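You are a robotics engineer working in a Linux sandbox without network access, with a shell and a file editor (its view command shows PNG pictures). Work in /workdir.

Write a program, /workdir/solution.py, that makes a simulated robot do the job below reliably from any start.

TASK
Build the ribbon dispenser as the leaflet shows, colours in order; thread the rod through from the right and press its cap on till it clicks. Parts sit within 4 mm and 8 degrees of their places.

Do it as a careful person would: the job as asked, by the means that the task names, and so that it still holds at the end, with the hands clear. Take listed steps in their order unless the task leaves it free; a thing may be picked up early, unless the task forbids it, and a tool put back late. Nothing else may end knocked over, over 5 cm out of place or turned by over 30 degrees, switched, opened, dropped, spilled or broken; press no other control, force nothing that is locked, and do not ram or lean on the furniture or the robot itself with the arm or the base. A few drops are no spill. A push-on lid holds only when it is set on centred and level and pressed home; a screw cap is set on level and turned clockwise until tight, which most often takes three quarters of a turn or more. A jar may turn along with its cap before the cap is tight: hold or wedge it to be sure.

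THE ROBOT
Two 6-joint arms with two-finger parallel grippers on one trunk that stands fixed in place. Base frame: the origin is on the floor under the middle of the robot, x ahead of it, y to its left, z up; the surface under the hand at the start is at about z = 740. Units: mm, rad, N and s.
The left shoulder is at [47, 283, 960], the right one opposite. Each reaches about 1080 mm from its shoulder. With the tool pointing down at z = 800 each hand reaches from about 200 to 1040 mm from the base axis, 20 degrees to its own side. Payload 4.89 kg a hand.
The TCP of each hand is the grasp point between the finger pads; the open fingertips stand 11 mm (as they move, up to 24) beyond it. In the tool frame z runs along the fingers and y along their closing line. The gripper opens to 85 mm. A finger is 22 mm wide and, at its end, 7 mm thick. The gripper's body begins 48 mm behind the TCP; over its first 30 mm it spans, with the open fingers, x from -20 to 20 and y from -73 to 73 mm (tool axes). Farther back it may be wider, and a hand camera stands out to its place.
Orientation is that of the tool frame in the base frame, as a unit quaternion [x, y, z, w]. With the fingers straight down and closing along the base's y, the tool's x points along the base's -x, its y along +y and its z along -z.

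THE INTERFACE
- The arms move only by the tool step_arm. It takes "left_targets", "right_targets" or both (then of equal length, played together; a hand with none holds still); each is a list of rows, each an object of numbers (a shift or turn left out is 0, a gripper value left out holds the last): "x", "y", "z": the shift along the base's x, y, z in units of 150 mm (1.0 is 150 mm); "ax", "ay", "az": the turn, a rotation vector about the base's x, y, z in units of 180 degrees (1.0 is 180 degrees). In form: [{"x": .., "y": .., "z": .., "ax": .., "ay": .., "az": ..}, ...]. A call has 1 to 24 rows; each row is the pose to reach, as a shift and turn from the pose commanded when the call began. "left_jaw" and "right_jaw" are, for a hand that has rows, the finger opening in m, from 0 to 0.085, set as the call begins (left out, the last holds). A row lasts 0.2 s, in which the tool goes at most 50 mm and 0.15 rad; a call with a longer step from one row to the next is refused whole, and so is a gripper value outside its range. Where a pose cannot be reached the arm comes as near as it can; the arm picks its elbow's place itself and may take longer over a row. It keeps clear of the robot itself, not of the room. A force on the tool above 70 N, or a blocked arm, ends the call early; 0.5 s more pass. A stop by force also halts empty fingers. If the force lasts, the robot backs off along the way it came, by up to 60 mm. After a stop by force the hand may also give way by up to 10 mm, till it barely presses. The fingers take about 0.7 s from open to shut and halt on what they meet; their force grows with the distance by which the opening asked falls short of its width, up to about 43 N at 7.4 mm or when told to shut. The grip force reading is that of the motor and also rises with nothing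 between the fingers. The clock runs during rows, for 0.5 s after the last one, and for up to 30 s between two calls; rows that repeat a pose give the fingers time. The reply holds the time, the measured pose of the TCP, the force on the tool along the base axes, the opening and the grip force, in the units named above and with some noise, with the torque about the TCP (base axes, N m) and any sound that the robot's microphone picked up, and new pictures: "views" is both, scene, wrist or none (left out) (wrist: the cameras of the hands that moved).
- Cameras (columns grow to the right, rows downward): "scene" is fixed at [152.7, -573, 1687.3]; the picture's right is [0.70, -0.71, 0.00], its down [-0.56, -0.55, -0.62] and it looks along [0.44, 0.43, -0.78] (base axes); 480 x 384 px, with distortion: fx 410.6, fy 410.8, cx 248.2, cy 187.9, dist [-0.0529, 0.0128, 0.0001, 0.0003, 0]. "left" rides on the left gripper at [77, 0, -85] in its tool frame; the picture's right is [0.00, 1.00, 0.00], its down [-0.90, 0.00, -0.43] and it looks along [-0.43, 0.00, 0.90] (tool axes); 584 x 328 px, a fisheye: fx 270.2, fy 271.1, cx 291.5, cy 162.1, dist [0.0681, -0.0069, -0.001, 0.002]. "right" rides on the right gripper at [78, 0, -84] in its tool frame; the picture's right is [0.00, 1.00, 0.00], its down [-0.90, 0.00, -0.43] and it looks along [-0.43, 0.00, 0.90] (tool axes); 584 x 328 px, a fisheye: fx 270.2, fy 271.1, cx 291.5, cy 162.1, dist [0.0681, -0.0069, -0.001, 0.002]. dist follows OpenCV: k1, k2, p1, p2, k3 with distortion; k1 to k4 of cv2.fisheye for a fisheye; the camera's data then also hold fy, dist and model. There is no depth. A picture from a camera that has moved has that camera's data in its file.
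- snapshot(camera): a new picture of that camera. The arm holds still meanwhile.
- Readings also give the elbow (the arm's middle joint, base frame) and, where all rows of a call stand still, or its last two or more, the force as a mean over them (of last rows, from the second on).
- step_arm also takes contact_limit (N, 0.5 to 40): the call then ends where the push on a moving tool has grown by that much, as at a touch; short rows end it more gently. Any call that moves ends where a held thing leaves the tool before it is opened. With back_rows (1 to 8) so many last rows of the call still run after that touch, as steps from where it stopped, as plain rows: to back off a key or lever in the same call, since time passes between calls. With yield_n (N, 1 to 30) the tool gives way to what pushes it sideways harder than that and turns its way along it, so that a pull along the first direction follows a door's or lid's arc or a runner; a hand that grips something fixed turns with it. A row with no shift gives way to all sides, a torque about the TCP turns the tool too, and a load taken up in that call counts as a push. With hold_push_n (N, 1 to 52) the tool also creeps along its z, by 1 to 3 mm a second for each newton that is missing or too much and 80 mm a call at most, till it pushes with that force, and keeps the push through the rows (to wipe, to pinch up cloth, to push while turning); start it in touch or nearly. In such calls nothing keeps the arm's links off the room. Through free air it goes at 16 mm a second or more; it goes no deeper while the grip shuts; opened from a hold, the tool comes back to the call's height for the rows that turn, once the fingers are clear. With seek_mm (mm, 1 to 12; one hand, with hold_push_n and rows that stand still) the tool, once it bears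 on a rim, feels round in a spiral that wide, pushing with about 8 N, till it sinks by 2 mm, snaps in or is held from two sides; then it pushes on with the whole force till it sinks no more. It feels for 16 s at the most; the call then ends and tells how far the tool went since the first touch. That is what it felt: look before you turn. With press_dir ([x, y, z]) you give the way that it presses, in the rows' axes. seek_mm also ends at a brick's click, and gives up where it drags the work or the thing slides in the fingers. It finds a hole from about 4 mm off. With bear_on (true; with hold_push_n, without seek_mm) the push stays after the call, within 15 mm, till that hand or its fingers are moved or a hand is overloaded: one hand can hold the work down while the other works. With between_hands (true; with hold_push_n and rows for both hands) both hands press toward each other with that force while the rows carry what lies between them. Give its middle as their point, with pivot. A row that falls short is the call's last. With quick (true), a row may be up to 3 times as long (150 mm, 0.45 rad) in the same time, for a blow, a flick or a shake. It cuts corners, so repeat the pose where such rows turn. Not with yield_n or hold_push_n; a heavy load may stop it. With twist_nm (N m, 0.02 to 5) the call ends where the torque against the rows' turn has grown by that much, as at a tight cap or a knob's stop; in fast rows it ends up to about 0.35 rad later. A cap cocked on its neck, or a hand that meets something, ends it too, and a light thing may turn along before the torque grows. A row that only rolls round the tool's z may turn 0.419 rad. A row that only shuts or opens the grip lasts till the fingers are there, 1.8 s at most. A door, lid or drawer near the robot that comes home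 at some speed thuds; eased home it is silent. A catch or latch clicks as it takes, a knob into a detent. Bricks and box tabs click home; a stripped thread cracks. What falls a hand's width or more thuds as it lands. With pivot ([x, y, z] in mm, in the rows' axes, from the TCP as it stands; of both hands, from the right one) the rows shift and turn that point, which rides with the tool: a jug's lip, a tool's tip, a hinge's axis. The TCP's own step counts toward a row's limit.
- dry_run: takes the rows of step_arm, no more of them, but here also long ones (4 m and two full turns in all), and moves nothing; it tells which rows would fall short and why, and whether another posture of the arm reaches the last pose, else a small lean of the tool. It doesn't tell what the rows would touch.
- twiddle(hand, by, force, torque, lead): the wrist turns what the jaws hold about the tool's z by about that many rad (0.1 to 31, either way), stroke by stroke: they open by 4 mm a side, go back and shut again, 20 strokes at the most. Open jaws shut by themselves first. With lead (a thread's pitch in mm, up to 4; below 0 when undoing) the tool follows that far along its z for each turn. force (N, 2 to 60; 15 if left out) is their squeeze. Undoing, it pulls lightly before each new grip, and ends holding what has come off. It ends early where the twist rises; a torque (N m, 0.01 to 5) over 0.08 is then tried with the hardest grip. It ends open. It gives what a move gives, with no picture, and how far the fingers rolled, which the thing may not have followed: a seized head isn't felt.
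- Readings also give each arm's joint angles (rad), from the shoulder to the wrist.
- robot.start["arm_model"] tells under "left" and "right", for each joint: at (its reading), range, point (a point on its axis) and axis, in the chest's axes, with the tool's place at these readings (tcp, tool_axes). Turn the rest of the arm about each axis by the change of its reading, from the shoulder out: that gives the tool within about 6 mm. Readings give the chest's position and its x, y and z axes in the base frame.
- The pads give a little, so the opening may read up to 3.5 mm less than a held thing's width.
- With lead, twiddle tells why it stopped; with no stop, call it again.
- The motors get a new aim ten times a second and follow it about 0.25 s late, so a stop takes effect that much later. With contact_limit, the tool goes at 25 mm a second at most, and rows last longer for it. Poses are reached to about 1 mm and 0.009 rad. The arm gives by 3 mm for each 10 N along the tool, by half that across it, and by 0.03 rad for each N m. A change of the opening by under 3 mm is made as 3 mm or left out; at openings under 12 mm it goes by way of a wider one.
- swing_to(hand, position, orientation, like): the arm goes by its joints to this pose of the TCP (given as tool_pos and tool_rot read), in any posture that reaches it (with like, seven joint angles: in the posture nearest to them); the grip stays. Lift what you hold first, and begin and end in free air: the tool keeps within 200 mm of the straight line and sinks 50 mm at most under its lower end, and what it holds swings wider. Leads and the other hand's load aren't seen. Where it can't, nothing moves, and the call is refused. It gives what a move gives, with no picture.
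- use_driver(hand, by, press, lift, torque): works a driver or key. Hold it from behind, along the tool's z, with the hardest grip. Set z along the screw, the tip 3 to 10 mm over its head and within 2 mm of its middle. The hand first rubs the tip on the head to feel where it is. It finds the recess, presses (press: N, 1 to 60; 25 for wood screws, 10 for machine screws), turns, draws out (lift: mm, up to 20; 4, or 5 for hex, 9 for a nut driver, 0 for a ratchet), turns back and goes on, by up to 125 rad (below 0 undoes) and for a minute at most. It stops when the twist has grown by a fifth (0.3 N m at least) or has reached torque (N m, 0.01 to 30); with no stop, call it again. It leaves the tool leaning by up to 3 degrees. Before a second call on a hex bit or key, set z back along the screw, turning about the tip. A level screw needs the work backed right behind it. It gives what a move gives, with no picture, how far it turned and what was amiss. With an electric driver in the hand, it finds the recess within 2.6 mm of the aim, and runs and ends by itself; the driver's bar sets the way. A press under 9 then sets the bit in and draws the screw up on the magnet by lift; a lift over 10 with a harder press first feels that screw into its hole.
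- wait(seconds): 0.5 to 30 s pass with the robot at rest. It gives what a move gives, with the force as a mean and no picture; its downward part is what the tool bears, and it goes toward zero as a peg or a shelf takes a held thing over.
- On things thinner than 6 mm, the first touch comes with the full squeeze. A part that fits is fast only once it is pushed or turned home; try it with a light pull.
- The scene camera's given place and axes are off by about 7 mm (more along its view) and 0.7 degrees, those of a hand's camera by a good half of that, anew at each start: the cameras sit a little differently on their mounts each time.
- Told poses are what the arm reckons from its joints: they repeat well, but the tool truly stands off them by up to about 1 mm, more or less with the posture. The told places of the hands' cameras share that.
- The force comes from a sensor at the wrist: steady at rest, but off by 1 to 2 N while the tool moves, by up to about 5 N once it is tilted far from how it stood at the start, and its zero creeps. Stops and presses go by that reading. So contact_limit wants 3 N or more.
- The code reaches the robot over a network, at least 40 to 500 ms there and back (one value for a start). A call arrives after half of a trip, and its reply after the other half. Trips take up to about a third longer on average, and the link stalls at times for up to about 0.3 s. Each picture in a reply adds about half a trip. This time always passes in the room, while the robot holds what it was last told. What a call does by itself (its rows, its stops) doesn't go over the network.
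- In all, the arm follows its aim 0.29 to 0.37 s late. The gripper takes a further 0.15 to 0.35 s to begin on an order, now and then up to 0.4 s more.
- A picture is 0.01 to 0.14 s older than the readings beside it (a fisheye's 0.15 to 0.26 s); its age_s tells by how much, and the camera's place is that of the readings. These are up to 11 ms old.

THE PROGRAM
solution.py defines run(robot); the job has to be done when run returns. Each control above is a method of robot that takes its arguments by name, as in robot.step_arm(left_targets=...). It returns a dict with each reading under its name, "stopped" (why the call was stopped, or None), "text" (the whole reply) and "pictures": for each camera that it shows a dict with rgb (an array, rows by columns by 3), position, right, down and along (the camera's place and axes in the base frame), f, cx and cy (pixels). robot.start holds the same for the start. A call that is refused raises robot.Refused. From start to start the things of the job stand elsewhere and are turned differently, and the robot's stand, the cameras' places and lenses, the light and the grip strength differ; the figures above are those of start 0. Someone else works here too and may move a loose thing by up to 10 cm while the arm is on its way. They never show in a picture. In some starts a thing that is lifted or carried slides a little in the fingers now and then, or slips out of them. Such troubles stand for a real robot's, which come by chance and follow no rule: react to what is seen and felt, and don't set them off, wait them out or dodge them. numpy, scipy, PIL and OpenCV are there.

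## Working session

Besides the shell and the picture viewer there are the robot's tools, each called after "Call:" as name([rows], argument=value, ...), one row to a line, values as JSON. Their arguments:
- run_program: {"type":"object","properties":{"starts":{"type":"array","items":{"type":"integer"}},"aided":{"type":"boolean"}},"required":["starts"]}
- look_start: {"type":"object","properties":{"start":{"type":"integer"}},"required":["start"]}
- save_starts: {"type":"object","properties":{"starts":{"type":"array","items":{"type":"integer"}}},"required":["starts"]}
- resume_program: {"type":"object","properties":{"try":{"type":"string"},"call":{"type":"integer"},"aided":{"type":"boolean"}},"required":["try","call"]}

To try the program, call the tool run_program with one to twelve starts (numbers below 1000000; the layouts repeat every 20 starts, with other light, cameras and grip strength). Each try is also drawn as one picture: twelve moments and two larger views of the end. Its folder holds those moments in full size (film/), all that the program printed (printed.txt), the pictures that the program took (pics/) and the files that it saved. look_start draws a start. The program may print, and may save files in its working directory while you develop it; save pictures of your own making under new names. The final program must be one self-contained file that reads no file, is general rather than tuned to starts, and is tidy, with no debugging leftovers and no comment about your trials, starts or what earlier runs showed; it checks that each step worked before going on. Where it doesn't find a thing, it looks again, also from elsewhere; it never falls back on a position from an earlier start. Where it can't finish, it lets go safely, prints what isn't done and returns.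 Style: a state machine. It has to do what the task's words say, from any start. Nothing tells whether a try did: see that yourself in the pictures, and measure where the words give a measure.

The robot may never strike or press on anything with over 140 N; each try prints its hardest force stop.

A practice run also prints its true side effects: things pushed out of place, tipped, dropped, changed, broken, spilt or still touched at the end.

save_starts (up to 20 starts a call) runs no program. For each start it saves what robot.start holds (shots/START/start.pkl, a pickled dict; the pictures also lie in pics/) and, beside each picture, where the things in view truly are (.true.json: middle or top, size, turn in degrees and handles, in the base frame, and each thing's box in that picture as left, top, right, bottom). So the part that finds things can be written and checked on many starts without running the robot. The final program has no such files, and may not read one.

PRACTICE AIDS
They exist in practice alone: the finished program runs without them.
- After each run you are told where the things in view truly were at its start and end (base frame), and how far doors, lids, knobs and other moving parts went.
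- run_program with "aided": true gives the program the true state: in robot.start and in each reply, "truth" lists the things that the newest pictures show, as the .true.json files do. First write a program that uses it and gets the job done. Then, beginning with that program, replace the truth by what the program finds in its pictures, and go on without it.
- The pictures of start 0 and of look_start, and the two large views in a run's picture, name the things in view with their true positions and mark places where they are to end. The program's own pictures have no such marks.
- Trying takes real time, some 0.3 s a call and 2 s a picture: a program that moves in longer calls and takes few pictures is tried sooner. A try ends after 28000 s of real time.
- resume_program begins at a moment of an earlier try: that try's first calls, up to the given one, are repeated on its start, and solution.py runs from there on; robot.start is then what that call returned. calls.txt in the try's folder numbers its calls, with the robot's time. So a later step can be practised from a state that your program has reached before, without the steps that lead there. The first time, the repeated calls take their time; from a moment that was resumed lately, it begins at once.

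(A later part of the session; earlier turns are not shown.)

```bash
cd /workdir && cat src/e_hand.py src/f_bench.py src/g_parts.py
```

```text
# ====================================================================== one arm

class Setback(Exception):
    """A step did not work. The state machine decides how to go on."""


def lean(degrees):
    """Fingers down, tilted so that the camera rises (above zero) or sinks (below zero)."""
    return turn(Y, degrees) @ DOWN


def straight(start, goal, step, step_degrees=7.5):
    """Poses along the straight way from start to goal, without the start."""
    way = goal[:3, 3] - start[:3, 3]
    spin = Rotation.from_matrix(goal[:3, :3] @ start[:3, :3].T).as_rotvec()
    count = int(np.ceil(max(np.linalg.norm(way) / step, np.degrees(np.linalg.norm(spin)) / step_degrees, 1)))
    return [pose(start[:3, 3] + way * k / count, Rotation.from_rotvec(spin * k / count).as_matrix() @ start[:3, :3])
            for k in range(1, count + 1)]


class Hand:
    """One arm with its gripper and camera."""

    UPPER_ARM, FOREARM, SIDE_STEP, WRIST_STEP, TOOL_LENGTH = 425.0, 392.0, 127.0, 100.0, 242.0
    ROLL_RANGE = 175.0

    def __init__(self, robot, side):
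        self.robot, self.side = robot, side
        self.sign = 1 if side == "left" else -1
        self.shoulder = np.add(robot.start["chest position"], robot.start["arm_model"][side]["point"][0])
        self.home = shift(500, self.sign * 480, TABLE_Z + 300) @ DOWN
        self.camera = Camera()
        self.load = None
        self.read(robot.start)
        self.aim, self.doubt = self.pose, 1.0  # the pose that the arm was last told, and the variance of that guess

    def read(self, reply):
        self.pose = pose(reply[self.side + "_tool_pos"], Rotation.from_quat(reply[self.side + "_tool_rot"]).as_matrix())
        self.gap = reply[self.side + "_finger_gap"]
        self.force = np.array(reply[self.side + "_contact_force"])
        self.reply = reply

    @property
    def gripper(self):
        return gripper_shape(round(self.gap)), self.pose

    @property
    def parked(self):
        return apart(self.aim, self.home)[0] < 10

    # ---- kinematics

    def wrist(self, position, direction):
        """The wrist's centre, the normal of the arm's plane and the middle wrist axis, for a tool point and axis."""
        centre = position - self.TOOL_LENGTH * direction
        out = centre - self.shoulder
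        side = np.clip(self.sign * self.SIDE_STEP / np.hypot(out[0], out[1]), -1, 1)
        azimuth = np.arctan2(out[1], out[0]) + np.arcsin(side)
        normal = np.array([-np.sin(azimuth), np.cos(azimuth), 0])
        return centre, normal, unit(np.cross(direction, normal))

    def roll(self, tool):
        """The angle of the last joint."""
        axis = self.wrist(tool[:3, 3], tool[:3, 2])[2]
        return np.degrees(np.arctan2(np.cross(axis, tool[:3, 0]) @ tool[:3, 2], -axis @ tool[:3, 0]))

    def posture(self, tool):
        """How well a pose is within reach (above zero: reached), and balls (x, y, z, radius) round wrist and forearm."""
        centre, normal, axis = self.wrist(tool[:3, 3], tool[:3, 2])
        joint = centre - self.WRIST_STEP * axis + self.sign * self.SIDE_STEP * normal
        out = joint - self.shoulder
        span = np.linalg.norm(out)
        along = min((span ** 2 + self.UPPER_ARM ** 2 - self.FOREARM ** 2) / (2 * span), self.UPPER_ARM)
        elbow = self.shoulder + along * unit(out) + np.sqrt(self.UPPER_ARM ** 2 - along ** 2) * unit(np.cross(out, normal))
        fold = angle_between(tool[:3, 2], joint - elbow)
        ease = min(self.UPPER_ARM + self.FOREARM - 8 - span, span - 260, 3 * (self.ROLL_RANGE - 6 - abs(self.roll(tool))),
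                   3 * (75 - abs(90 - angle_between(tool[:3, 2], normal))), 3 * (140 - fold))
        balls = [np.r_[centre, 62], np.r_[centre - self.WRIST_STEP * axis, 62], np.r_[joint, 60]]
        balls += [np.r_[joint + (elbow - joint) * share, 48] for share in (0.2, 0.4, 0.6, 0.8)]
        return ease, np.array(balls)

    def sweep(self, start, goal, step=42.0):
        """Like a straight way, but the last joint turns evenly, so that it never has to pass its stops."""
        rolls = self.roll(start), self.roll(goal)
        tilt = untwist(swing(start[:3, 2], goal[:3, 2]))
        count = max(len(straight(start, goal, step)), int(abs(rolls[1] - rolls[0]) / 9))
        while True:
            poses = []
            for share in np.arange(1, count + 1) / count:
                position = start[:3, 3] + share * (goal[:3, 3] - start[:3, 3])
                direction = twist(tilt * share)[:3, :3] @ start[:3, 2]
                spin = turn(-direction, rolls[0] + share * (rolls[1] - rolls[0]))[:3, :3]
                x_axis = spin @ -self.wrist(position, direction)[2]
                poses.append(pose(position, np.c_[x_axis, np.cross(direction, x_axis), direction]))
            if max(apart(a, b)[1] for a, b in zip([start] + poses, poses)) < 8.2 or count > 150:
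                return poses
            count += 1 + count // 6

    # ---- moving

    def send(self, poses, jaw=None, **options):
        """One call of the arm. Returns why it was stopped, or None."""
        rows = []
        for target in poses:
            way = (target[:3, 3] - self.aim[:3, 3]) / 150
            spin = Rotation.from_matrix(target[:3, :3] @ self.aim[:3, :3].T).as_rotvec() / np.pi
            rows.append(dict(zip(("x", "y", "z", "ax", "ay", "az"), map(float, np.r_[way, spin]))))
        options[self.side + "_targets"] = rows
        if jaw is not None:
            options[self.side + "_jaw"] = jaw / 1000
        moved = apart(self.aim, poses[-1])[0] > 4
        self.read(self.robot.step_arm(**options))
        distance, angle = apart(self.pose, poses[-1])
        if self.reply["stopped"] or "hold_push_n" in options or distance > 15 or angle > 6:
            self.aim, self.doubt = self.pose, 4.0
        else:
            self.aim = poses[-1]
            if moved and "contact_limit" not in options:
                gain = self.doubt / (self.doubt + 0.2)
                self.aim = self.aim @ twist(gain * untwist(inverse(self.aim) @ self.pose))
                self.doubt = (1 - gain) * self.doubt + 0.01
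        return self.reply["stopped"]

    def follow(self, poses, jaw=None, **options):
        for first in range(0, len(poses), 20):
            if self.send(poses[first:first + 20], jaw, **options):
                return self.reply["stopped"]
            jaw = None
        return None

    def go(self, poses, jaw=None):
        """A move through free air."""
        stopped = self.follow(poses, jaw)
        if stopped or apart(self.pose, poses[-1])[0] > 8:
            raise Setback(f"the {self.side} arm did not get through ({stopped or 'fell short'})")

    def slide(self, goal, step=20.0, jaw=None):
        self.go(straight(self.aim, goal, step), jaw)

    def rise(self, height, step=15.0):
        self.slide(shift(z=height) @ self.aim, step)

    def feel(self, goal, limit, step=2.0):
        """A straight move that ends at a touch. Returns by how much it stayed short of the goal."""
        way = unit(goal[:3, 3] - self.aim[:3, 3])
        self.follow(straight(self.aim, goal, step), contact_limit=limit)
        return (goal[:3, 3] - self.pose[:3, 3]) @ way

    def wiggle(self):
        """A dying sway that leaves a held part in the middle of its play."""
        centre = self.aim
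        sways = [centre @ flat(0.5 * size, size, 0, 0) for size in (1.6, -1.3, 1.0, -0.7)]
        sways += [centre @ turn(Z, size) for size in (2.2, -1.8, 1.4, -1.0, 0.6, 0)]
        self.send([sway for sway in sways for _ in range(2)])

    def grip(self, opening):
        self.send([self.aim] * 6, opening)

    def look(self):
        self.send([self.aim] * 2, views="wrist")
        pictures = self.reply["pictures"] or self.robot.snapshot(camera=self.side)["pictures"]
        return View(pictures[self.side], self.camera, self.gap)


# ====================================================================== the workbench: what is where, and how to get there

class Bench:
    """Both hands and all known things, with collision checks and ways between poses."""

    def __init__(self, robot):
        self.left, self.right = Hand(robot, "left"), Hand(robot, "right")
        self.things = []

    def other(self, hand):
        return self.right if hand is self.left else self.left

    def add(self, thing):
        self.things.append(thing)
        return thing

    def shapes(self, without=()):
        return [(thing.shape, thing.pose) for thing in self.things if thing not in without]

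    def room(self, hand, tool, gap=None, without=(), limit=30.0):
        """The least clearance of an arm, its gripper and its load at a pose, up to a limit."""
        gripper = gripper_shape(round(hand.gap if gap is None else gap))
        movers = [(gripper, tool)]
        if hand.load and hand.load not in without:
            movers.append((hand.load.shape, tool @ hand.load.place))
        balls = hand.posture(tool)[1]
        other_balls = self.other(hand).posture(self.other(hand).pose)[1]
        spans = np.linalg.norm(balls[:, None, :3] - other_balls[:, :3], axis=2) - balls[:, 3:] - other_balls[:, 3]
        limit = min(limit, spans.min() - 15, (balls[:, 2] - balls[:, 3]).min() - TABLE_Z)
        for ball in other_balls:
            limit = min(limit, gripper.distance(carry(inverse(tool), ball[None, :3]), limit + ball[3]) - ball[3])
        for shape, where in movers:
            limit = min(limit, carry(where, shape.skin)[:, 2].min() - TABLE_Z)
        for shape, where in self.shapes([hand.load, *without]) + [self.other(hand).gripper]:
            if shape.radius > 100:
                limit = min(limit, shape.distance(carry(inverse(where), balls[:, :3]), limit + 62) - 62)
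            for mover, mover_pose in movers:
                limit = room_between(mover, mover_pose, shape, where, limit)
        return limit

    def route(self, hand, goal, gap, margin):
        """The lowest way to a pose that keeps a margin, except near ends that are themselves tighter."""
        ends = [(end[:3, 3], self.room(hand, end, gap, limit=margin)) for end in (hand.aim, goal)]
        if ends[1][1] < 2:
            return None

        def clear(tool):
            wanted = min(room + 0.2 * np.linalg.norm(tool[:3, 3] - end) for end, room in ends)
            return self.room(hand, tool, gap, limit=margin) >= min(margin, wanted) - 1

        for stops in self.detours(hand, goal):
            poses = [way for a, b in zip([hand.aim] + stops, stops) for way in hand.sweep(a, b)]
            if all(hand.posture(way)[0] > -5 for way in poses) \
                    and all(clear(way) for a, b in zip([hand.aim] + poses, poses) for way in straight(a, b, 22)):
                return poses
        return None

    def travel(self, hand, goal, jaw=None):
        """Takes a hand to a pose. The other hand makes way if it has to and can."""
        gap, other = max(hand.gap, jaw or 0), self.other(hand)
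        can_yield = not other.load and not other.parked and goal is not hand.home
        if can_yield and self.room(hand, goal, gap, self.things, 25) < 20:
            self.park(other)
        poses = self.route(hand, goal, gap, 14)
        if poses is None and can_yield and not other.parked:
            self.park(other)
            poses = self.route(hand, goal, gap, 14)
        poses = poses or self.route(hand, goal, gap, 7)
        if poses is None:
            raise Setback(f"no clear way for the {hand.side} hand")
        hand.go(poses, jaw)

    @staticmethod
    def detours(hand, goal):
        yield [goal]
        start = hand.aim
        for height in TABLE_Z + np.array([100, 130, 170, 220, 290, 370]):
            up, over = (shift(z=max(0, height - end[2, 3])) @ end for end in (start, goal))
            yield [up, over, goal]
            middle = (up[:3, 3] + over[:3, 3]) / 2
            for x in (middle[0] - 60, 560):
                via = hand.sweep(up, over)
                via = via[len(via) // 2]
                yield [up, shift(x=x - via[0, 3]) @ via, over, goal]

    def park(self, hand):
        if not hand.parked:
            self.travel(hand, hand.home)

    # ---- looking

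    def look(self, hand):
        view = hand.look()
        view.blockers = [self.other(hand).gripper]
        return view

    def viewpoint(self, hand, point, distance, yaw, tilt):
        """The tool pose from which a point appears in the part of the picture that the fingers leave free."""
        rotation = turn(Z, yaw) @ lean(tilt)
        camera = rotation @ CAMERA_IN_TOOL
        return shift(*(point - carry(camera @ turn(X, 13), distance * Z))) @ rotation

    def look_at(self, hand, point, yaw=0.0, tilt=0.0, distance=220.0):
        """A picture of a point, from the feasible pose that is nearest to the wanted one."""
        choices = [(abs(dyaw) + 1.5 * abs(dtilt) + 0.6 * more, yaw + dyaw, tilt + dtilt, distance + more)
                   for dyaw in (0, -20, 20, -45, 45) for dtilt in (0, -15, 15, -30) for more in (0, 50, 110, 200)]
        for _, *choice in sorted(choices):
            tool = self.viewpoint(hand, point, choice[2], *choice[:2])
            if hand.posture(tool)[0] > 10 and self.room(hand, tool, 85 if hand.load is None else None) >= 20:
                self.travel(hand, tool, 85 if hand.load is None else None)
                return self.look(hand)
        raise Setback(f"no place for the {hand.side} camera")


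# ====================================================================== the parts: how each is found, held and put in

def on_table(where):
    return shift(z=TABLE_Z - where[2, 3]) @ where


def around(point, reach):
    return point[0] - reach, point[0] + reach, point[1] - reach, point[1] + reach


class Part(Thing):
    """A thing that a hand takes up. Subclasses tell its looks, its grasps and its way into the dispenser."""

    width = 0.0  # between the pads
    opening = 0.0  # of the fingers on the way to it
    good_fit = 0.45  # the least score of its edges in pictures
    hover = 55.0  # how far above the grasp the last picture is taken
    way_out = Z  # from its seat, in the frame of the base
    depth = SLOT_DEPTH  # how far from its seat it first can touch
    show = 70.0  # how far from its seat both cameras measure it
    watch_yaw, watch_tilt = 90.0, -30.0  # from where the other hand looks on
    near = spread((3, 3, 3), (2, 2, 2))  # how far off a good estimate can be

    def __init__(self, name, shape, place, hand, seat=None):
        super().__init__(name, shape, place, seat)
        self.hand = hand
        self.done = False
        self.setbacks = 0

    @property
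    def nose(self):
        """The point of it that goes in first."""
        return self.shape.middle

    @property
    def mouth(self):
        """Where on the base it goes in."""
        return carry(self.seat, self.nose)

    def slip_freedom(self):
        """How it can move between the pads."""
        return spread((2.5, 0.7, 2.5), (0.5, 4, 0.5), inverse(self.place) @ shift(z=10))


class Base(Part):
    width, opening = 47.0, 64.0
    near = spread((3, 3, 0), (0, 0, 1.5))

    def grasps(self):
        for yaw in (0, 180):
            yield EYE, shift(0, SLOT_Y, BASE_TOP + 1.2 + finger_reach(self.width)) @ turn(Z, yaw) @ DOWN, 0

    def guesses(self, views, area, covers):
        score, where = find(views, BASE_STENCIL, area, range(0, 360, 3), covers)
        freedom = spread((4, 8, 0), (0, 0, 2))
        flipped = where @ shift(y=2 * SLOT_Y) @ turn(Z, 180)
        return [(on_table(where), freedom), (on_table(flipped), freedom)] if score > 0.35 else []


class Plate(Part):
    opening = 26.0
    near = spread((1.5, 0.3, 0), (0, 0, 0))

    def __init__(self, name, shape, place, hand, seat):
        super().__init__(name, shape, place, hand, seat)
        self.width = 2 * shape.skin[:, 0].max()

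    def grasps(self):
        for yaw in (0, 180):
            yield turn(Z, yaw), shift(z=33 + finger_reach(self.width)) @ turn(Z, 90) @ DOWN, 0

    def guesses(self, views, area, covers):
        return [(self.pose, self.near)]


class Roll(Part):
    width, opening, depth = 56.0, 74.0, 54.0
    watch_yaw, watch_tilt = -10.0, -25.0
    near = spread((3, 3, 2), (3, 3, 0))

    def __init__(self, colour, place, hand):
        seat = shift(ROLL_XS[colour], SLOT_Y, AXIS_HEIGHT) @ pose(rotation=np.array([Z, -Y, X]).T)
        super().__init__(colour + " roll", ROLL, place, hand, seat)
        self.colour = colour

    def grasps(self):
        grasp = shift(z=1.5) @ lean(55) @ shift(z=3.5 - finger_reach(self.width))
        for yaw in range(0, 360, 15):
            yield turn(Z, yaw), grasp, 0

    def slip_freedom(self):
        return np.c_[spread((3, 0.7, 3), (0, 0, 0), inverse(self.place)), spread((0, 0, 0), (0.7, 5, 0))]

    def guesses(self, views, area, covers):
        score, where = find(views, ROLL_STENCILS[self.colour], area, covers=covers)
        return [(where @ shift(z=-12.5), spread((4, 4, 5), (10, 10, 0)))] if score > 0.6 else []


class Rod(Part):
    width, opening, good_fit = 22.0, 40.0, 0.3
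    way_out, depth, show = X, ROD_SHAFT, ROD_SHAFT + 14
    watch_yaw, watch_tilt = -10.0, -20.0
    nose, mouth = np.array([30 - ROD_SHAFT, 0, 0]), np.array([END_X - 20, SLOT_Y, AXIS_HEIGHT])
    near = spread((3, 2, 0.7), (0, 0.4, 1.2), shift(x=-90))

    def grasps(self):
        yield EYE, shift(x=12.5) @ turn(Z, 180) @ lean(-35) @ shift(z=4.5 - finger_reach(self.width)), 0

    def slip_freedom(self):
        return spread((2, 0.3, 2), (0, 2.5, 0.8), shift(x=8))

    def guesses(self, views, area, covers):
        return [(self.pose, spread((6, 3, 0.7), (0, 0.4, 2.5), shift(x=-90)))]


class Cap(Part):
    width, opening = 22.0, 42.0
    way_out, depth, show = -X, 14.0, 30.0
    near = spread((3, 3, 0.7), (0, 0, 0))

    def grasps(self):
        grasp = shift(z=-1.5) @ lean(-35) @ shift(z=-finger_reach(self.width))
        for yaw in range(0, 360, 15):
            yield turn(Z, yaw), grasp, 0

    def slip_freedom(self):
        return np.c_[spread((2, 0.3, 2), (0, 0, 0), inverse(self.place)), spread((0, 0, 0), (0.5, 4, 0))]

    def guesses(self, views, area, covers):
        score, where = find(views, CAP_STENCIL, area, covers=covers)
        return [(where @ shift(z=-8), spread((4, 4, 5), (0, 0, 0)))] if score > 0.3 else []


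class Guide(Part):
    width, opening, depth, show = 35.2, 50.0, 14.0, 30.0
    near = spread((3, 3, 2), (2, 1, 1.5), shift(z=8))

    def grasps(self):
        for yaw in (0, 180):
            for tilt in (0, -20, -35, -50):
                tip = shift(z=13.5 + 11 * np.sin(np.radians(-tilt)))
                grasp = tip @ turn(Z, 90) @ lean(tilt) @ shift(z=-finger_reach(self.width))
                yield turn(Z, yaw), grasp, -0.4 * tilt

    def guesses(self, views, area, covers):
        score, where = find(views, GUIDE_STENCIL, area, range(0, 180, 3), covers)
        freedom = spread((5, 5, 5), (3, 6, 2), shift(z=8))
        return [(where @ shift(z=-6) @ turn(X, roll) @ shift(z=-6), freedom) for roll in (0, 90, -90)] if score > 0.35 else []
```

```bash
cd /workdir && cat src/h_workshop.py src/i_job.py
```

```text
# ====================================================================== the workshop: seeing, taking and planning

GOOD_FIT = 0.45
WORK_AREA = (350, 1050, -680, 600)


class Workshop(Bench):

    # ---- survey

    def overview(self):
        views = []
        for yaw, ys in ((-80, (430, -150)), (80, (150, -430))):
            order = zip((self.left, self.right), ys) if yaw < 0 else zip((self.right, self.left), ys[::-1])
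            for hand, y in order:
                rotation = turn(Z, yaw) @ lean(-12)
                self.travel(hand, shift(*([660, y, 1200] - carry(rotation, CAMERA_IN_TOOL[:3, 3]))) @ rotation, 85)
            views += [self.left.look(), self.right.look()]
        return views

    def calibrate(self, hand, board, far_views):
        """Finds how the camera truly sits, from a board's edges and the fingertips."""
        views = [self.look_at(hand, carry(board.pose, [0, 0, BOARD_TOP]) + offset, yaw, tilt, distance)
                 for offset, distance, yaw, tilt in (([-20, 60, 0], 260, -60, -12), ([-70, 0, 0], 240, 0, 15),
                                                     ([-20, -60, 0], 260, 60, -12))]
        used = views + [view for view in far_views if view.camera is hand.camera]
        fit = Fit(used, BOARD, board.pose, spread((8, 8, 0), (0, 0, 2))).search()
        fit.refine((10, 8, 5, 3, 2), hand.camera).refine((4, 3, 2, 2), hand.camera, fingers=True)
        if fit.score < GOOD_FIT:
            raise Setback(f"the {board.name} does not fit the pictures")
        board.put(fit.pose)
        for view in used:
            view.free = view.free_pixels()
        return views

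    def map_table(self):
        self.things = []
        views = self.overview()
        where = find(views, LEAFLET_STENCIL, (700, 1150, -400, 350), range(-120, -59, 3))[1]
        self.leaflet = self.add(Thing("leaflet", LEAFLET, on_table(where)))
        boards = [Thing(name, BOARD, on_table(find(views, BOARD_STENCIL, area, range(-120, -59, 3), self.shapes())[1]))
                  for name, area in (("divider board", (460, 920, 50, 540)), ("ribbon board", (460, 920, -560, -100)))]
        self.boards = boards
        self.park(self.right)
        near = self.calibrate(self.left, boards[0], views)
        self.park(self.left)
        near += self.calibrate(self.right, boards[1], views)
        self.park(self.right)
        self.list_parts(*boards)
        for part in self.plates + [self.rod]:
            self.add(part).attach(boards[part is self.rod])
        for part in self.rolls + [self.base, self.guide, self.cap]:
            guesses = part.guesses(views + near, WORK_AREA, self.shapes())
            if not guesses:
                raise Setback(f"the {part.name} is not in sight")
            self.add(part).put(guesses[0][0])
        self.things += boards
        self.add(Thing("cradles", CRADLES, boards[1].pose)).attach(boards[1])
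        self.front = front_edge(views, self.shapes())

    def list_parts(self, dividers, ribbons):
        def plate(name, shape, stand, x):
            return Plate(name, shape, dividers.pose @ shift(*stand, BOARD_TOP - SLOT_DEPTH), self.left,
                         shift(x, SLOT_Y, BASE_TOP - SLOT_DEPTH))

        self.base = Base("base", BASE, EYE, self.left)
        self.plates = [plate("end plate", END_PLATE, stand, x) for stand, x in zip(END_PLATE_STANDS, (END_X, -END_X))]
        self.plates += [plate("divider", DIVIDER, stand, x) for stand, x in zip(DIVIDER_STANDS, DIVIDER_XS)]
        self.rolls = [Roll(colour, EYE, self.right) for colour in ROLL_XS]
        self.rod = Rod("rod", ROD, ribbons.pose @ shift(ROD_STAND[0] + 85, ROD_STAND[1], 28), self.right,
                       shift(END_X + 4, SLOT_Y, AXIS_HEIGHT))
        self.cap = Cap("cap", CAP, EYE, self.left,
                       shift(-END_X - 14, SLOT_Y, AXIS_HEIGHT) @ pose(rotation=np.array([-Z, -Y, -X]).T))
        self.guide = Guide("guide", GUIDE, EYE, self.left, shift(0, PEG_Y, BASE_TOP))
        self.parts = [self.base, *self.plates, *self.rolls, self.rod, self.cap, self.guide]

    # ---- seeing where a part is

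    def fit(self, part, views, guess, freedom, play=1.0):
        return Fit(views, part.shape, guess, freedom, self.shapes([part]), play).solve()

    def find_part(self, part, hand):
        """Looks at a part from two sides and updates its pose. Returns the pictures."""
        views = [self.look_at(hand, part.middle, yaw, -8) for yaw in (-45, 45)]
        covers = self.shapes([part] + self.boards)
        fits = [self.fit(part, views, *guess) for guess in part.guesses(views, around(part.middle, 130), covers)]
        best = max(fits, key=lambda fit: fit.score, default=None)
        if best is None or best.score < part.good_fit:
            raise Setback(f"the {part.name} is not where it was")
        part.put(best.pose, part.parent)
        return views

    def track_board(self, board, views):
        fit = self.fit(board, views, board.pose, spread((3, 3, 0), (0, 0, 1.5)))
        if fit.score < GOOD_FIT:
            raise Setback(f"the {board.name} is not where it was")
        board.put(fit.pose)

    def track_base(self, views):
        fit = self.fit(self.base, views, self.base.pose, self.base.near)
        if fit.score < 0.35:
            raise Setback("the base is not where it was")
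        self.base.put(fit.pose)
        return fit.views

    def watch(self, part):
        """Both cameras measure a held part against the base."""
        hand, yaw = part.hand, yaw_of(self.base.pose) + 90 + part.watch_yaw
        point = (carry(part.pose, part.nose) + carry(self.base.pose, part.mouth)) / 2
        other = self.other(hand)
        side_view = self.look(other) if other.load else self.look_at(other, point, yaw, part.watch_tilt, 200)
        views = self.track_base([self.look(hand), side_view])
        fit = self.fit(part, views, part.pose, part.slip_freedom(), 0.2)
        if fit.score < part.good_fit - 0.1:
            raise Setback(f"the {part.name} is not seen in the fingers")
        part.place = inverse(views[0].tool) @ fit.pose

    # ---- planning

    def approach(self, part, tool):
        """The pose from which the open fingers sink round a part."""
        closing = tool[:3, 1]
        return shift(*(part.hover * unit(Z - closing * closing[2]))) @ tool

    def choose_grasp(self, part, goal):
        """The grasp with the most room that is within reach, both where the part is and where it is to go."""
        hand, options = part.hand, []
        for symmetry, grasp, cost in part.grasps():
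            tool = part.pose @ symmetry @ grasp
            final = goal @ (symmetry if part is self.base else EYE) @ grasp
            above = self.approach(part, tool)
            ease = min(hand.posture(where)[0] for where in (tool, above, final))
            if ease < 0 or angle_between(tool[:3, 2], -Z) > 72:
                continue
            low = min(self.room(hand, tool, gap, [part], 3) for gap in (part.width, part.opening))
            rooms = [self.room(hand, way, part.opening, [part], 15) for way in straight(tool, above, 14)]
            raised = self.room(hand, shift(z=12) @ tool, part.opening, [part], 15)
            if low > 0 and min(rooms) > 2:
                merit = min(rooms + [raised]) + 2 * low + 0.05 * min(ease, 120) - cost - 0.02 * abs(hand.roll(tool))
                options.append((merit, len(options), symmetry, grasp))
        if not options:
            raise Setback(f"no way to take the {part.name}")
        return max(options)[2:]

    def choose_site(self):
        """Where the base is to stand: facing the robot, on the table, with room round it."""
        base, best = self.base, (-np.inf, None)
        others = self.shapes([base])
        middle = (self.boards[0].middle + self.boards[1].middle) / 2
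        sites = [base.pose] if abs(wrap(yaw_of(base.pose) + 90)) < 22 else []
        sites += [flat(middle[0] + dx, middle[1] + dy, TABLE_Z, yaw)
                  for dx in range(-160, 121, 20) for dy in range(-60, 61, 20) for yaw in (-105, -90, -75)]
        for site in sites:
            corners = carry(site, BASE.solids[0].corners)
            room = min(40, (corners[:, 0] - np.polyval(self.front, corners[:, 1])).min())
            for shape, where in others:
                more = {BOARD: 20, CRADLES: 20, LEAFLET: -70}.get(shape, 0)
                room = min(room, room_between(BASE, site, shape, where, room - more) + more)
            merit = room - 0.05 * apart(site, base.pose)[0] - 0.3 * abs(yaw_of(site) + 90) \
                - 0.05 * abs(site[0, 3] - 640) + 25 * (site is sites[0] and len(sites) % 3 == 1)
            if room > 8 and merit > best[0]:
                best = (merit, site)
        if best[1] is None:
            raise Setback("no room for the base")
        return best[1]

    def seat_tool(self, part, out=0.0):
        """The tool pose at which a held part stands so far out of its seat."""
        return self.base.pose @ shift(*(out * part.way_out)) @ part.seat @ inverse(part.place)


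# ====================================================================== the state machine

State = Enum("State", "SURVEY NEXT LOCATE TAKE MOVE_BASE LIFT CARRY LINE_UP LOWER THREAD PRESS RELEASE VERIFY "
                      "INSPECT RECOVER GIVE_UP DONE")


class Job(Workshop):
    """Each state is the method of that name, and returns the state that follows."""

    def __init__(self, robot):
        super().__init__(robot)
        self.refusal = robot.Refused
        self.parts, self.part, self.views = [], None, []
        self.trouble = None

    def work(self, state=State.SURVEY):
        while state is not State.DONE:
            try:
                state = getattr(self, state.name.lower())()
            except (Setback, self.refusal) as trouble:
                print(f"{state.name}: {trouble}")
                self.trouble, state = trouble, State.RECOVER

    def survey(self):
        self.map_table()
        return State.NEXT

    def next(self):
        self.part = next((part for part in self.parts if not part.done), None)
        return State.LOCATE if self.part else State.INSPECT

    def locate(self):
        part = self.part
        self.views = [] if part in self.plates else self.find_part(part, part.hand)
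        if part is self.base:
            self.site = self.choose_site()
            if max(apart(self.site, part.pose)) < 1:
                part.done = True
                return State.NEXT
        return State.TAKE

    def take(self):
        part, hand = self.part, self.part.hand
        symmetry, grasp = self.choose_grasp(part, self.site if part is self.base else self.base.pose @ part.seat)
        part.put(part.pose @ symmetry, part.parent)
        self.travel(hand, self.approach(part, part.pose @ grasp), part.opening)
        view = self.look(hand)
        if part in self.plates:
            self.track_board(part.parent, [view])
        fit = self.fit(part, self.views + [view], part.pose, part.near)
        if Fit([view], part.shape, fit.pose, part.near / 3, fit.blockers).refine().score < part.good_fit:
            raise Setback(f"the {part.name} has moved")
        part.put(fit.pose, part.parent)
        tool = part.pose @ grasp
        hand.slide(self.approach(part, tool))
        if hand.feel(tool, 6, 4) > 4:
            hand.slide(self.approach(part, tool))
            raise Setback(f"the fingers met something at the {part.name}")
        self.unloaded = hand.force
        hand.grip(0)
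        part.parent, part.place, hand.load = hand, inverse(grasp), part
        self.check_grip(part)
        return State.MOVE_BASE if part is self.base else State.LIFT

    def lift(self):
        part, hand = self.part, self.part.hand
        self.draw_up(hand, 14)
        hand.rise(12)
        self.check_grip(part)
        return State.CARRY

    def check_grip(self, part):
        if not max(part.width - 5, 1.5) < part.hand.gap < part.width + 2.5:
            raise Setback(f"the {part.name} is not in the fingers {part.hand.gap}")

    def let_go(self, part, parent, opening):
        part.attach(parent)
        part.hand.load = None
        part.hand.grip(opening)

    def move_base(self):
        base, hand = self.base, self.base.hand
        start, goal = hand.aim, self.site @ inverse(base.place)
        for height in (6, 22, 40, 60, 85):
            poses = hand.sweep(shift(z=height) @ start, shift(z=height) @ goal, 20)
            if all(self.room(hand, way, limit=6) > 4.5 for way in poses):
                break
        hand.rise(height, 5)
        hand.go([way for a, b in zip([hand.aim] + poses, poses) for way in straight(a, b, 12, 4.5)])
        hand.feel(shift(z=-3) @ goal, 9, 2.5)
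        self.let_go(base, None, base.opening)
        hand.rise(40)
        base.put(self.site)
        return State.LOCATE

    def draw_up(self, hand, height):
        """Lifts a part out of its slot. Where it jams and takes its stand along, it is eased loose first."""
        low = hand.aim
        for _ in range(4):
            short = hand.feel(shift(z=height) @ low, 3.5, 2.5)
            print("drawn", round(short, 1), hand.force - self.unloaded, hand.gap)
            if short < 2 and hand.force[2] - self.unloaded[2] > -2:
                return
            hand.slide(low, 4)
            hand.wiggle()
        raise Setback(f"the {hand.load.name} is stuck")

    def carry(self):
        part, hand = self.part, self.part.hand
        self.travel(hand, self.seat_tool(part, part.show))
        self.check_grip(part)
        return State.LINE_UP

    def line_up(self):
        part, hand = self.part, self.part.hand
        self.watch(part)
        way = straight(hand.aim, self.seat_tool(part), 30)
        if not self.other(hand).load and min(self.room(hand, tool, without=self.things) for tool in way) < 12:
            self.park(self.other(hand))
        hand.slide(self.seat_tool(part, part.show))
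        hand.slide(self.seat_tool(part, part.depth + 3), 8)
        return {self.rod: State.THREAD, self.cap: State.PRESS}.get(part, State.LOWER)

    def lower(self):
        part, hand = self.part, self.part.hand
        short = hand.feel(self.seat_tool(part, -3), 7, 1.5 if part.depth < 30 else 2.5) - 3
        print("lowered", part.name, round(short, 1), hand.force, hand.reply[hand.side + "_wrist_torque"])
        if short > 4:
            hand.slide(self.seat_tool(part, part.show))
            raise Setback(f"the {part.name} does not go in")
        return State.RELEASE

    def thread(self):
        part, hand = self.part, self.part.hand
        for out in range(170, -1, -17):
            short = hand.feel(self.seat_tool(part, out), 8, 2)
            print("rod", out, round(short, 1), hand.force, hand.reply[hand.side + "_wrist_torque"])
            if short > 3:
                self.look(hand), self.look(self.other(hand))
                raise Setback("the rod does not go in")
        part.done = True
        return State.NEXT

    def press(self):
        part, hand = self.part, self.part.hand
        for limit in (5, 15, 30):
            short = hand.feel(self.seat_tool(part, -8), limit, 1) - 8
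            print("cap", round(short, 1), hand.force, self.right.reply.get("heard"), hand.reply.get("heard"))
        hand.look()
        self.let_go(part, self.base, 40)
        hand.rise(60)
        self.let_go(self.rod, self.base, 40)
        self.right.rise(60)
        part.done = True
        return State.NEXT

    def release(self):
        part = self.part
        self.let_go(part, self.base, part.width + 12)
        part.place = part.seat
        part.hand.rise(60)
        return State.VERIFY

    def verify(self):
        part = self.part
        views = self.track_base([self.look(part.hand), self.look(self.other(part.hand))])
        self.fit(part, views, part.pose, spread((2, 2, 2), (3, 3, 2)), 0.2)
        part.done = True
        return State.NEXT

    def inspect(self):
        self.park(self.left)
        self.park(self.right)
        return State.DONE

    def recover(self):
        part = self.part
        if part is None or part.setbacks >= 2:
            return State.GIVE_UP
        part.setbacks += 1
        hand = part.hand
        if hand.load and not max(part.width - 5, 1.5) < hand.gap < part.width + 2.5 or "left the" in str(self.trouble):
            hand.look()
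            hand.send([hand.aim] * 10)
            part.attach(None)
            hand.load = None
            for yaw in (-45, 45):
                self.look_at(hand, np.r_[part.middle[:2], 750], yaw, -8, 280)
            return State.GIVE_UP
        if part is self.rod and hand.load:
            return State.GIVE_UP
        return State.CARRY if hand.load else State.LOCATE

    def give_up(self):
        print("Not done:", ", ".join(part.name for part in self.parts if not part.done))
        return State.DONE


def run(robot):
    Job(robot).work()
```

```bash
cd /workdir && cat dbg.py build.py ed.py summ.py ev.py mock.py mk.sh t8.py; ls runs
```

```text
# ---------------- development wrapper (not part of the final program)
import pickle as _pickle, time as _time, traceback as _tb
_NAMES = {id(BOARD): 'divider board', id(BASE): 'dispenser base', id(END_PLATE): 'end plate', id(DIVIDER): 'plywood divider', id(ROLL): 'taped ribbon roll',
          id(ROD): 'headed rod', id(CAP): 'rod cap', id(GUIDE): 'ribbon guide'}
class _Rec:
    def __init__(s, r):
        s.r = r; s.start = r.start; s.Refused = r.Refused; s.log = []; s.n = 0; s.truth = []; s.keep('start', {}, r.start)
    def keep(s, name, kw, d):
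        e = dict(d); e['pictures'] = {k: dict(p, rgb=None) for k, p in (d.get('pictures') or {}).items()}
        s.log.append((name, kw, e))
        if d.get('pictures'): s.truth = d.get('truth') or []
        snd = [l for l in d.get('text', '').split('\n') if 'sound' in l.lower() or 'heard' in l.lower() or 'microphone' in l.lower()]
        if d.get('stopped') and 'as much as was asked' not in d['stopped'] or snd: print('   #%d' % s.n, str(d.get('stopped'))[:150], snd)
    def __getattr__(s, name):
        def call(**kw):
            s.n += 1
            try: d = getattr(s.r, name)(**kw)
            except s.Refused as e:
                s.log.append((name, kw, {'refused': str(e)})); raise
            s.keep(name, kw, d); return d
        return call
_REC = [None]; FITS = []
_solve = Fit.solve
def _logged(self):
    g = self.pose; _solve(self); rec = _REC[0]; name = _NAMES.get(id(self.shape))
    if name:
        m = carry(self.pose, self.shape.middle); ts = [t for t in rec.truth if t['name'] == name]; s = ''
        if ts:
            t = min(ts, key=lambda t: np.linalg.norm(m - t['centre']))
            s = 'err %s tilt %s' % (np.round(m - t['centre'], 1).tolist(), t['tilt'])
            if name in ('divider board', 'dispenser base', 'ribbon guide', 'end plate', 'plywood divider'): s += ' dyaw %.1f' % ((yaw_of(self.pose) - t['yaw'] + 90) % 180 - 90)
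        d = untwist(inverse(g) @ self.pose)
        print('     f%d #%d %s v%d sc %.2f n%d d%s r%s %s' % (len(FITS), rec.n, name.split()[-1], len(self.views), self.score, self.count, d[:3].round(1).tolist(), np.degrees(d[3:]).round(1).tolist(), s))
    FITS.append(self if getattr(rec.r, 'offline', False) is True else None)
    return self
Fit.solve = _logged
import io as _io, base64 as _b64, zlib as _zlib
_SHAPES = {k: v for k, v in globals().items() if isinstance(v, Shape) or k == 'EYE'}
class _P(_pickle.Pickler):
    def persistent_id(s, o):
        if isinstance(o, _Rec): return 'robot'
        if isinstance(o, type) and o is _REC[0].Refused: return 'refused'
        if isinstance(o, type) and globals().get(o.__name__) is o and o.__module__ == Job.__module__: return 'g:' + o.__name__
        if isinstance(o, View) or isinstance(o, Exception) or isinstance(o, dict) and 'pictures' in o: return 'none'
        if isinstance(o, State): return 's:' + o.name
        return next(('g:' + k for k, v in _SHAPES.items() if v is o), None)
class _U(_pickle.Unpickler):
    def persistent_load(s, k):
        return _REC[0] if k == 'robot' else _REC[0].Refused if k == 'refused' else None if k == 'none' else State[k[2:]] if k[0] == 's' else globals()[k[2:]]
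CKPT = {}; JOB = [None]
def _wrap(state):
    name = state.name.lower(); inner = getattr(Job, name)
    def outer(self):
        JOB[0] = self; rec = _REC[0]
        if name not in ('next',): print('#%d %s %s' % (rec.n, state.name, self.part.name if self.part else ''))
        if name != 'survey':
            b = _io.BytesIO(); _P(b).dump((state, self)); CKPT.setdefault(rec.n, _zlib.compress(b.getvalue()))
        return inner(self)
    setattr(Job, name, outer)
for _s in State:
    if _s is not State.DONE: _wrap(_s)
RESUME = None
def run(robot):
    rec = _REC[0] = _Rec(robot); t0 = _time.time(); c0 = _time.process_time()
    try:
        if RESUME:
            state, job = _U(_io.BytesIO(_zlib.decompress(_b64.b64decode(RESUME)))).load(); job.views = []
            for h in (job.left, job.right): h.read(robot.start)
            job.work(state)
        else: Job(rec).work()
    except Exception: print(_tb.format_exc()[-900:])
    print('END calls', rec.n, 'real %.0f cpu %.0f' % (_time.time() - t0, _time.process_time() - c0), 'clock', [e['clock'] for _, _, e in rec.log if 'clock' in e][-1])
    if getattr(robot, 'offline', False) is not True: print(' ' * 4000 + '.'); _pickle.dump(rec.log, open('log.pkl', 'wb')); _pickle.dump(CKPT, open('ckpt.pkl', 'wb'))
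import glob,sys,pickle,base64
s=''.join(open(f).read() for f in sorted(glob.glob('/workdir/src/*.py')))
if 'final' not in sys.argv: s+=open('/workdir/dbg.py').read()
if 'resume' in sys.argv:
    c=pickle.load(open(glob.glob('/workdir/runs/%s*'%sys.argv[2])[0]+'/ckpt.pkl','rb'))
    s=s.replace('RESUME = None','RESUME = %r'%base64.b64encode(c[int(sys.argv[3])]))
compile(s,'solution.py','exec'); open('/workdir/solution.py','w').write(s); print(s.count('\n'),'lines')
def sub(f,a,b,n=1):
    import glob; f=glob.glob('/workdir/src/'+f+'*')[0] if len(f)==1 else f
    s=open(f).read(); assert s.count(a)>=1,(f,a); s=s.replace(a,b) if n==0 else s.replace(a,b,n); open(f,'w').write(s)
def between(f,a,b,new):
    import glob; f=glob.glob('/workdir/src/'+f+'*')[0] if len(f)==1 else f
    s=open(f).read(); i=s.index(a); j=s.index(b,i) if b else len(s); open(f,'w').write(s[:i]+new+s[j:])
import sys,glob,re
pat=sys.argv[1]; ctx=int(sys.argv[2]) if len(sys.argv)>2 else 1
for d in sorted(glob.glob(f'runs/{pat}*'),key=lambda d:(d.split('_')[0],int(re.findall(r'\d+',d)[-1]))):
    L=[l for l in open(d+'/printed.txt').read().split('\n') if l.strip(' .=')]
    keep=set()
    for i,l in enumerate(L):
        if re.match(r'[A-Z_]+: |Not done|Traceback|\w*Error|   #',l) and 'snap' not in l: keep|=set(range(max(0,i-ctx),i+1))
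    print('==',d[5:],L[-1][4:])
    for i in sorted(keep):
        if not re.match(r'#\d+ (GIVE_UP|RECOVER)',L[i]): print('  ',L[i].strip()[:170])
"""events(pattern, STATE) -> (run, call, job, views, truths) from checkpoints, with the current solution.py's code."""
import pickle,glob,io,zlib,re,numpy as np,cv2
from tools import sheet
ns={'__name__':'sol'}; exec(compile(open('/workdir/solution.py').read(),'solution.py','exec'),ns)
ns['Fit'].solve=ns['_solve']
globals().update({k:v for k,v in ns.items() if not k.startswith('__')})
np.set_printoptions(precision=2,suppress=True,linewidth=200)
class _R:
    Refused=Exception; start={}
def runs(pat): return sorted(glob.glob(f'/workdir/runs/{pat}*'),key=lambda d:(d.split('_')[0],int(re.findall(r'\d+',d)[-1])))
def openrun(d):
    log=pickle.load(open(d+'/log.pkl','rb')); ck=pickle.load(open(d+'/ckpt.pkl','rb'))
    files={c:sorted(glob.glob(d+f'/pics/*_{c}.png'),key=lambda f:int(f.split('/')[-1].split('_')[0])) for c in ('left','right','scene')}
    for _,_,e in log:
        for c,p in e.get('pictures',{}).items(): p['file']=files[c].pop(0) if files[c] else None
    return log,ck
def getjob(ck,call):
    _REC[0]=_Rec(_R()); return _U(io.BytesIO(zlib.decompress(ck[call]))).load()
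def getview(job,e):
    (side,p),=e['pictures'].items(); h=getattr(job,side); o=job.other(h).side
    v=View(dict(p,rgb=cv2.imread(p['file'])[...,::-1]),h.camera,e[side+'_finger_gap']); v.side=side; v.truth=e.get('truth')
    v.blockers=[(gripper_shape(round(e[o+'_finger_gap'])),pose(e[o+'_tool_pos'],Rotation.from_quat(e[o+'_tool_rot']).as_matrix()))]
    for hh in (job.left,job.right): hh.read(e)
    return v
def events(pat,state,name=''):
    for d in runs(pat):
        try: log,ck=openrun(d)
        except FileNotFoundError: continue
        marks=[(int(m[1]),m[2],m[3]) for m in re.finditer(r'^#(\d+) (\w+) (.*)$',open(d+'/printed.txt').read(),re.M)]
        for (c,st,nm),(c2,_,_) in zip(marks,marks[1:]+[(len(log)-1,0,0)]):
            if st==state and re.search(name,nm):
                _,job=getjob(ck,c)
                if job.part is None or job.part.name!=nm: job.part=next(p for p in job.parts if not p.done)
                yield d.split('/')[-1],c,job,[getview(job,log[i][2]) for i in range(c+1,c2+1) if log[i][2].get('pictures')]
def draw(v,items,sc=2,crop=None,blockers=(),at=None):
    im=cv2.resize(v.rgb.clip(0,255).astype(np.uint8),None,fx=sc,fy=sc,interpolation=cv2.INTER_CUBIC); U=[]
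    for k,(sh,T) in enumerate(items):
        e=Edges(v,sh,T,list(blockers)+[it for j,it in enumerate(items) if j!=k],2)
        if not e.count: continue
        o,r=e.nearest(2)
        for u,oo,rr in zip(e.pixels,o,r):
            c=tuple(int(a) for a in np.round((u+.5)*sc-.5)); col=(0,255,255) if rr>.4 and abs(oo)<.8 else (255,0,255)
            cv2.rectangle(im,c,(c[0]+(sc>2),c[1]+(sc>2)),col,-1)
        if k==0: U=e.pixels
    if at is not None: U=v.project(np.array([at]))
    if crop is not None:
        m=((U.min(0)+U.max(0))/2*sc).astype(int) if len(U) else np.array(im.shape[1::-1])//2; w,h=crop
        x0=int(np.clip(m[0]-w//2,0,im.shape[1]-w)); y0=int(np.clip(m[1]-h//2,0,im.shape[0]-h)); im=im[y0:y0+h,x0:x0+w]
    return np.ascontiguousarray(im)
def label(im,s): cv2.putText(im,s,(3,14),0,.5,(0,0,255),1); return im
"""Kinematic dry run of the logic from a run's first checkpoint: python mock.py RUN [call]"""
import sys,pickle,glob,io,zlib,time,numpy as np,contextlib
from scipy.spatial.transform import Rotation as Rot
def setup(run,call=None):
    ns={'__name__':'sol'}; exec(compile(open('/workdir/solution.py').read(),'solution.py','exec'),ns)
    d=glob.glob(f'/workdir/runs/{run}*')[0]; ck=pickle.load(open(d+'/ckpt.pkl','rb')); log=pickle.load(open(d+'/log.pkl','rb'))
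    call=call or min(ck)
    class R:
        offline=True
        class Refused(Exception): pass
        start=log[0][2]; clock=0; pics=0
        def reply(s,**k):
            r={'stopped':None,'text':'','pictures':{},'clock':s.clock}
            for h in ('left','right'):
                r[h+'_tool_pos']=s.p[h][:3,3].tolist(); r[h+'_tool_rot']=Rot.from_matrix(s.p[h][:3,:3]).as_quat().tolist()
                r[h+'_finger_gap']=s.g[h]; r[h+'_contact_force']=[0,0,0]; r[h+'_wrist_torque']=[0,0,0]
            return r
        def wait(s,**k): return s.reply()
        def step_arm(s,**k):
            for h in ('left','right'):
                rows=k.get(h+'_targets')
                if not rows: continue
                assert 1<=len(rows)<=24,len(rows)
                p0=last=s.p[h]
                for r in rows:
                    p=ns['pose'](p0[:3,3]+150*np.array([r[a] for a in 'xyz']),Rot.from_rotvec(np.pi*np.array([r[a] for a in ('ax','ay','az')])).as_matrix()@p0[:3,:3])
                    dd,aa=ns['apart'](last,p); assert dd<=50 and aa<=8.59,(dd,aa); last=p
                s.p[h]=last; s.clock+=0.2*len(rows)+1
                if h+'_jaw' in k:
                    s.g[h]=k[h+'_jaw']*1000; assert 0<=s.g[h]<=85
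                    if s.g[h]==0: s.g[h]=job.part.width
            return s.reply()
    robot=R(); rec=ns['_REC'][0]=ns['_Rec'](robot)
    state,job=ns['_U'](io.BytesIO(zlib.decompress(ck[call]))).load()
    robot.p={h.side:h.aim for h in (job.left,job.right)}; robot.g={h.side:h.gap for h in (job.left,job.right)}
    class V(ns['View']):
        def __init__(s,h): s.tool=h.pose; s.camera=h.camera; s.blockers=[]; robot.pics+=1
    ns['Hand'].look=lambda s:V(s)
    def solved(s,*a,**k): s.score=1; s.count=100; return s
    ns['Fit'].solve=ns['Fit'].refine=ns['Fit'].search=solved
    for c in ('Base','Plate','Roll','Rod','Cap','Guide'): ns[c].guesses=lambda s,*a:[(s.pose,s.near)]
    if call==min(ck): true_poses(ns,job,log[0][2]['truth'])
    return ns,job,state,robot,rec
def true_poses(ns,job,T):
    g=type('G',(),ns)
    def slope(c,tilt):
        b=min(job.boards,key=lambda b:np.linalg.norm(b.middle-c)); l=ns['carry'](ns['inverse'](b.pose),c)
        out=np.array([np.sign(l[0]),0,0]) if abs(l[0])-115>abs(l[1])-130 else np.array([0,np.sign(l[1]),0])
        return ns['turn'](np.cross([0,0,1],b.pose[:3,:3]@out),tilt)
    S,F=ns['shift'],ns['turn']
    for r,t in zip(job.rolls,[t for t in T if 'roll' in t['name']]): r.put(S(*t['centre'])@slope(np.array(t['centre']),t['tilt']))
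    for t in T:
        c=np.array(t['centre'])
        if t['name']=='rod cap': job.cap.put(S(*c))
        if t['name']=='dispenser base': job.base.put(ns['flat'](c[0],c[1],740,t['yaw']))
        if t['name']=='ribbon guide':
            R=F([0,0,1],t['yaw'])
            if t['tilt']>45: R=R@F([1,0,0],90)
            else:
                b=job.boards[0]; k=np.sign((b.middle-c)@R[:3,0]); R=R@F([0,1,0],-k*t['tilt'])
            job.guide.put(S(*c)@R@S(z=-13))
if __name__=='__main__':
    ns,job,state,robot,rec=setup(sys.argv[1],int(sys.argv[2]) if len(sys.argv)>2 and sys.argv[2]!='-v' else None)
    t=time.process_time(); out=io.StringIO()
    try:
        with contextlib.redirect_stdout(out): job.work(state)
    finally:
        L=out.getvalue().split('\n')
        print('\n'.join(L if '-v' in sys.argv else [l for l in L if ':' in l]))
        print(sys.argv[1],'calls',rec.n,'pics',robot.pics,'clock %.0f cpu %.0f'%(robot.clock,time.process_time()-t))
for r in "$@"; do python mock.py $r -v 2>&1 | grep -v '^ *f\|drawn\|lowered\|^rod\|^cap' | grep -B1 ': \|calls\|Error' | grep -v '^--\|^$'; done
from ev import *
import sys
for d in runs(sys.argv[1]):
    if 'start5' in d and '012' in d: continue
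    log,ck=openrun(d); txt=open(d+'/printed.txt').read()
    for m in re.finditer(r'#(\d+) LOWER (end plate)\n(?:.*\n)*?lowered end plate (\S+)',txt):
        c=int(m[1]); _,job=getjob(ck,c); p=job.part; B=job.base.pose
        e0,e=log[c][2],log[c+1][2]; job.left.read(e0)
        off=untwist(inverse(B@p.seat)@p.pose)
        tb=[t for t in e0['truth'] if 'base' in t['name']]; tp=min([t for t in e0['truth'] if 'end plate' in t['name']],key=lambda t:np.linalg.norm(p.middle-t['centre']))
        tr=B[:3,:3].T@(np.array(tp['centre'])-tb[0]['centre'])-p.seat[:3,3] if tb else np.zeros(3)
        print(d[-8:],c,'short',m[3],'exec',off[:2],np.degrees(off[3:]).round(1),'true',tr[:2].round(1),'yaw',tp['yaw']-tb[0]['yaw'])
002_start8
003_start8
004_start8
005_start0
006_start10
006_start12
006_start13
006_start15
006_start18
006_start2
006_start4
006_start9
007_start8
008_start8
009_start0
009_start8
010_start0
010_start3
010_start8
011_start0
011_start3
012_start1
012_start10
012_start2
012_start3
012_start4
012_start5
012_start6
012_start7
012_start8
012_start9
```

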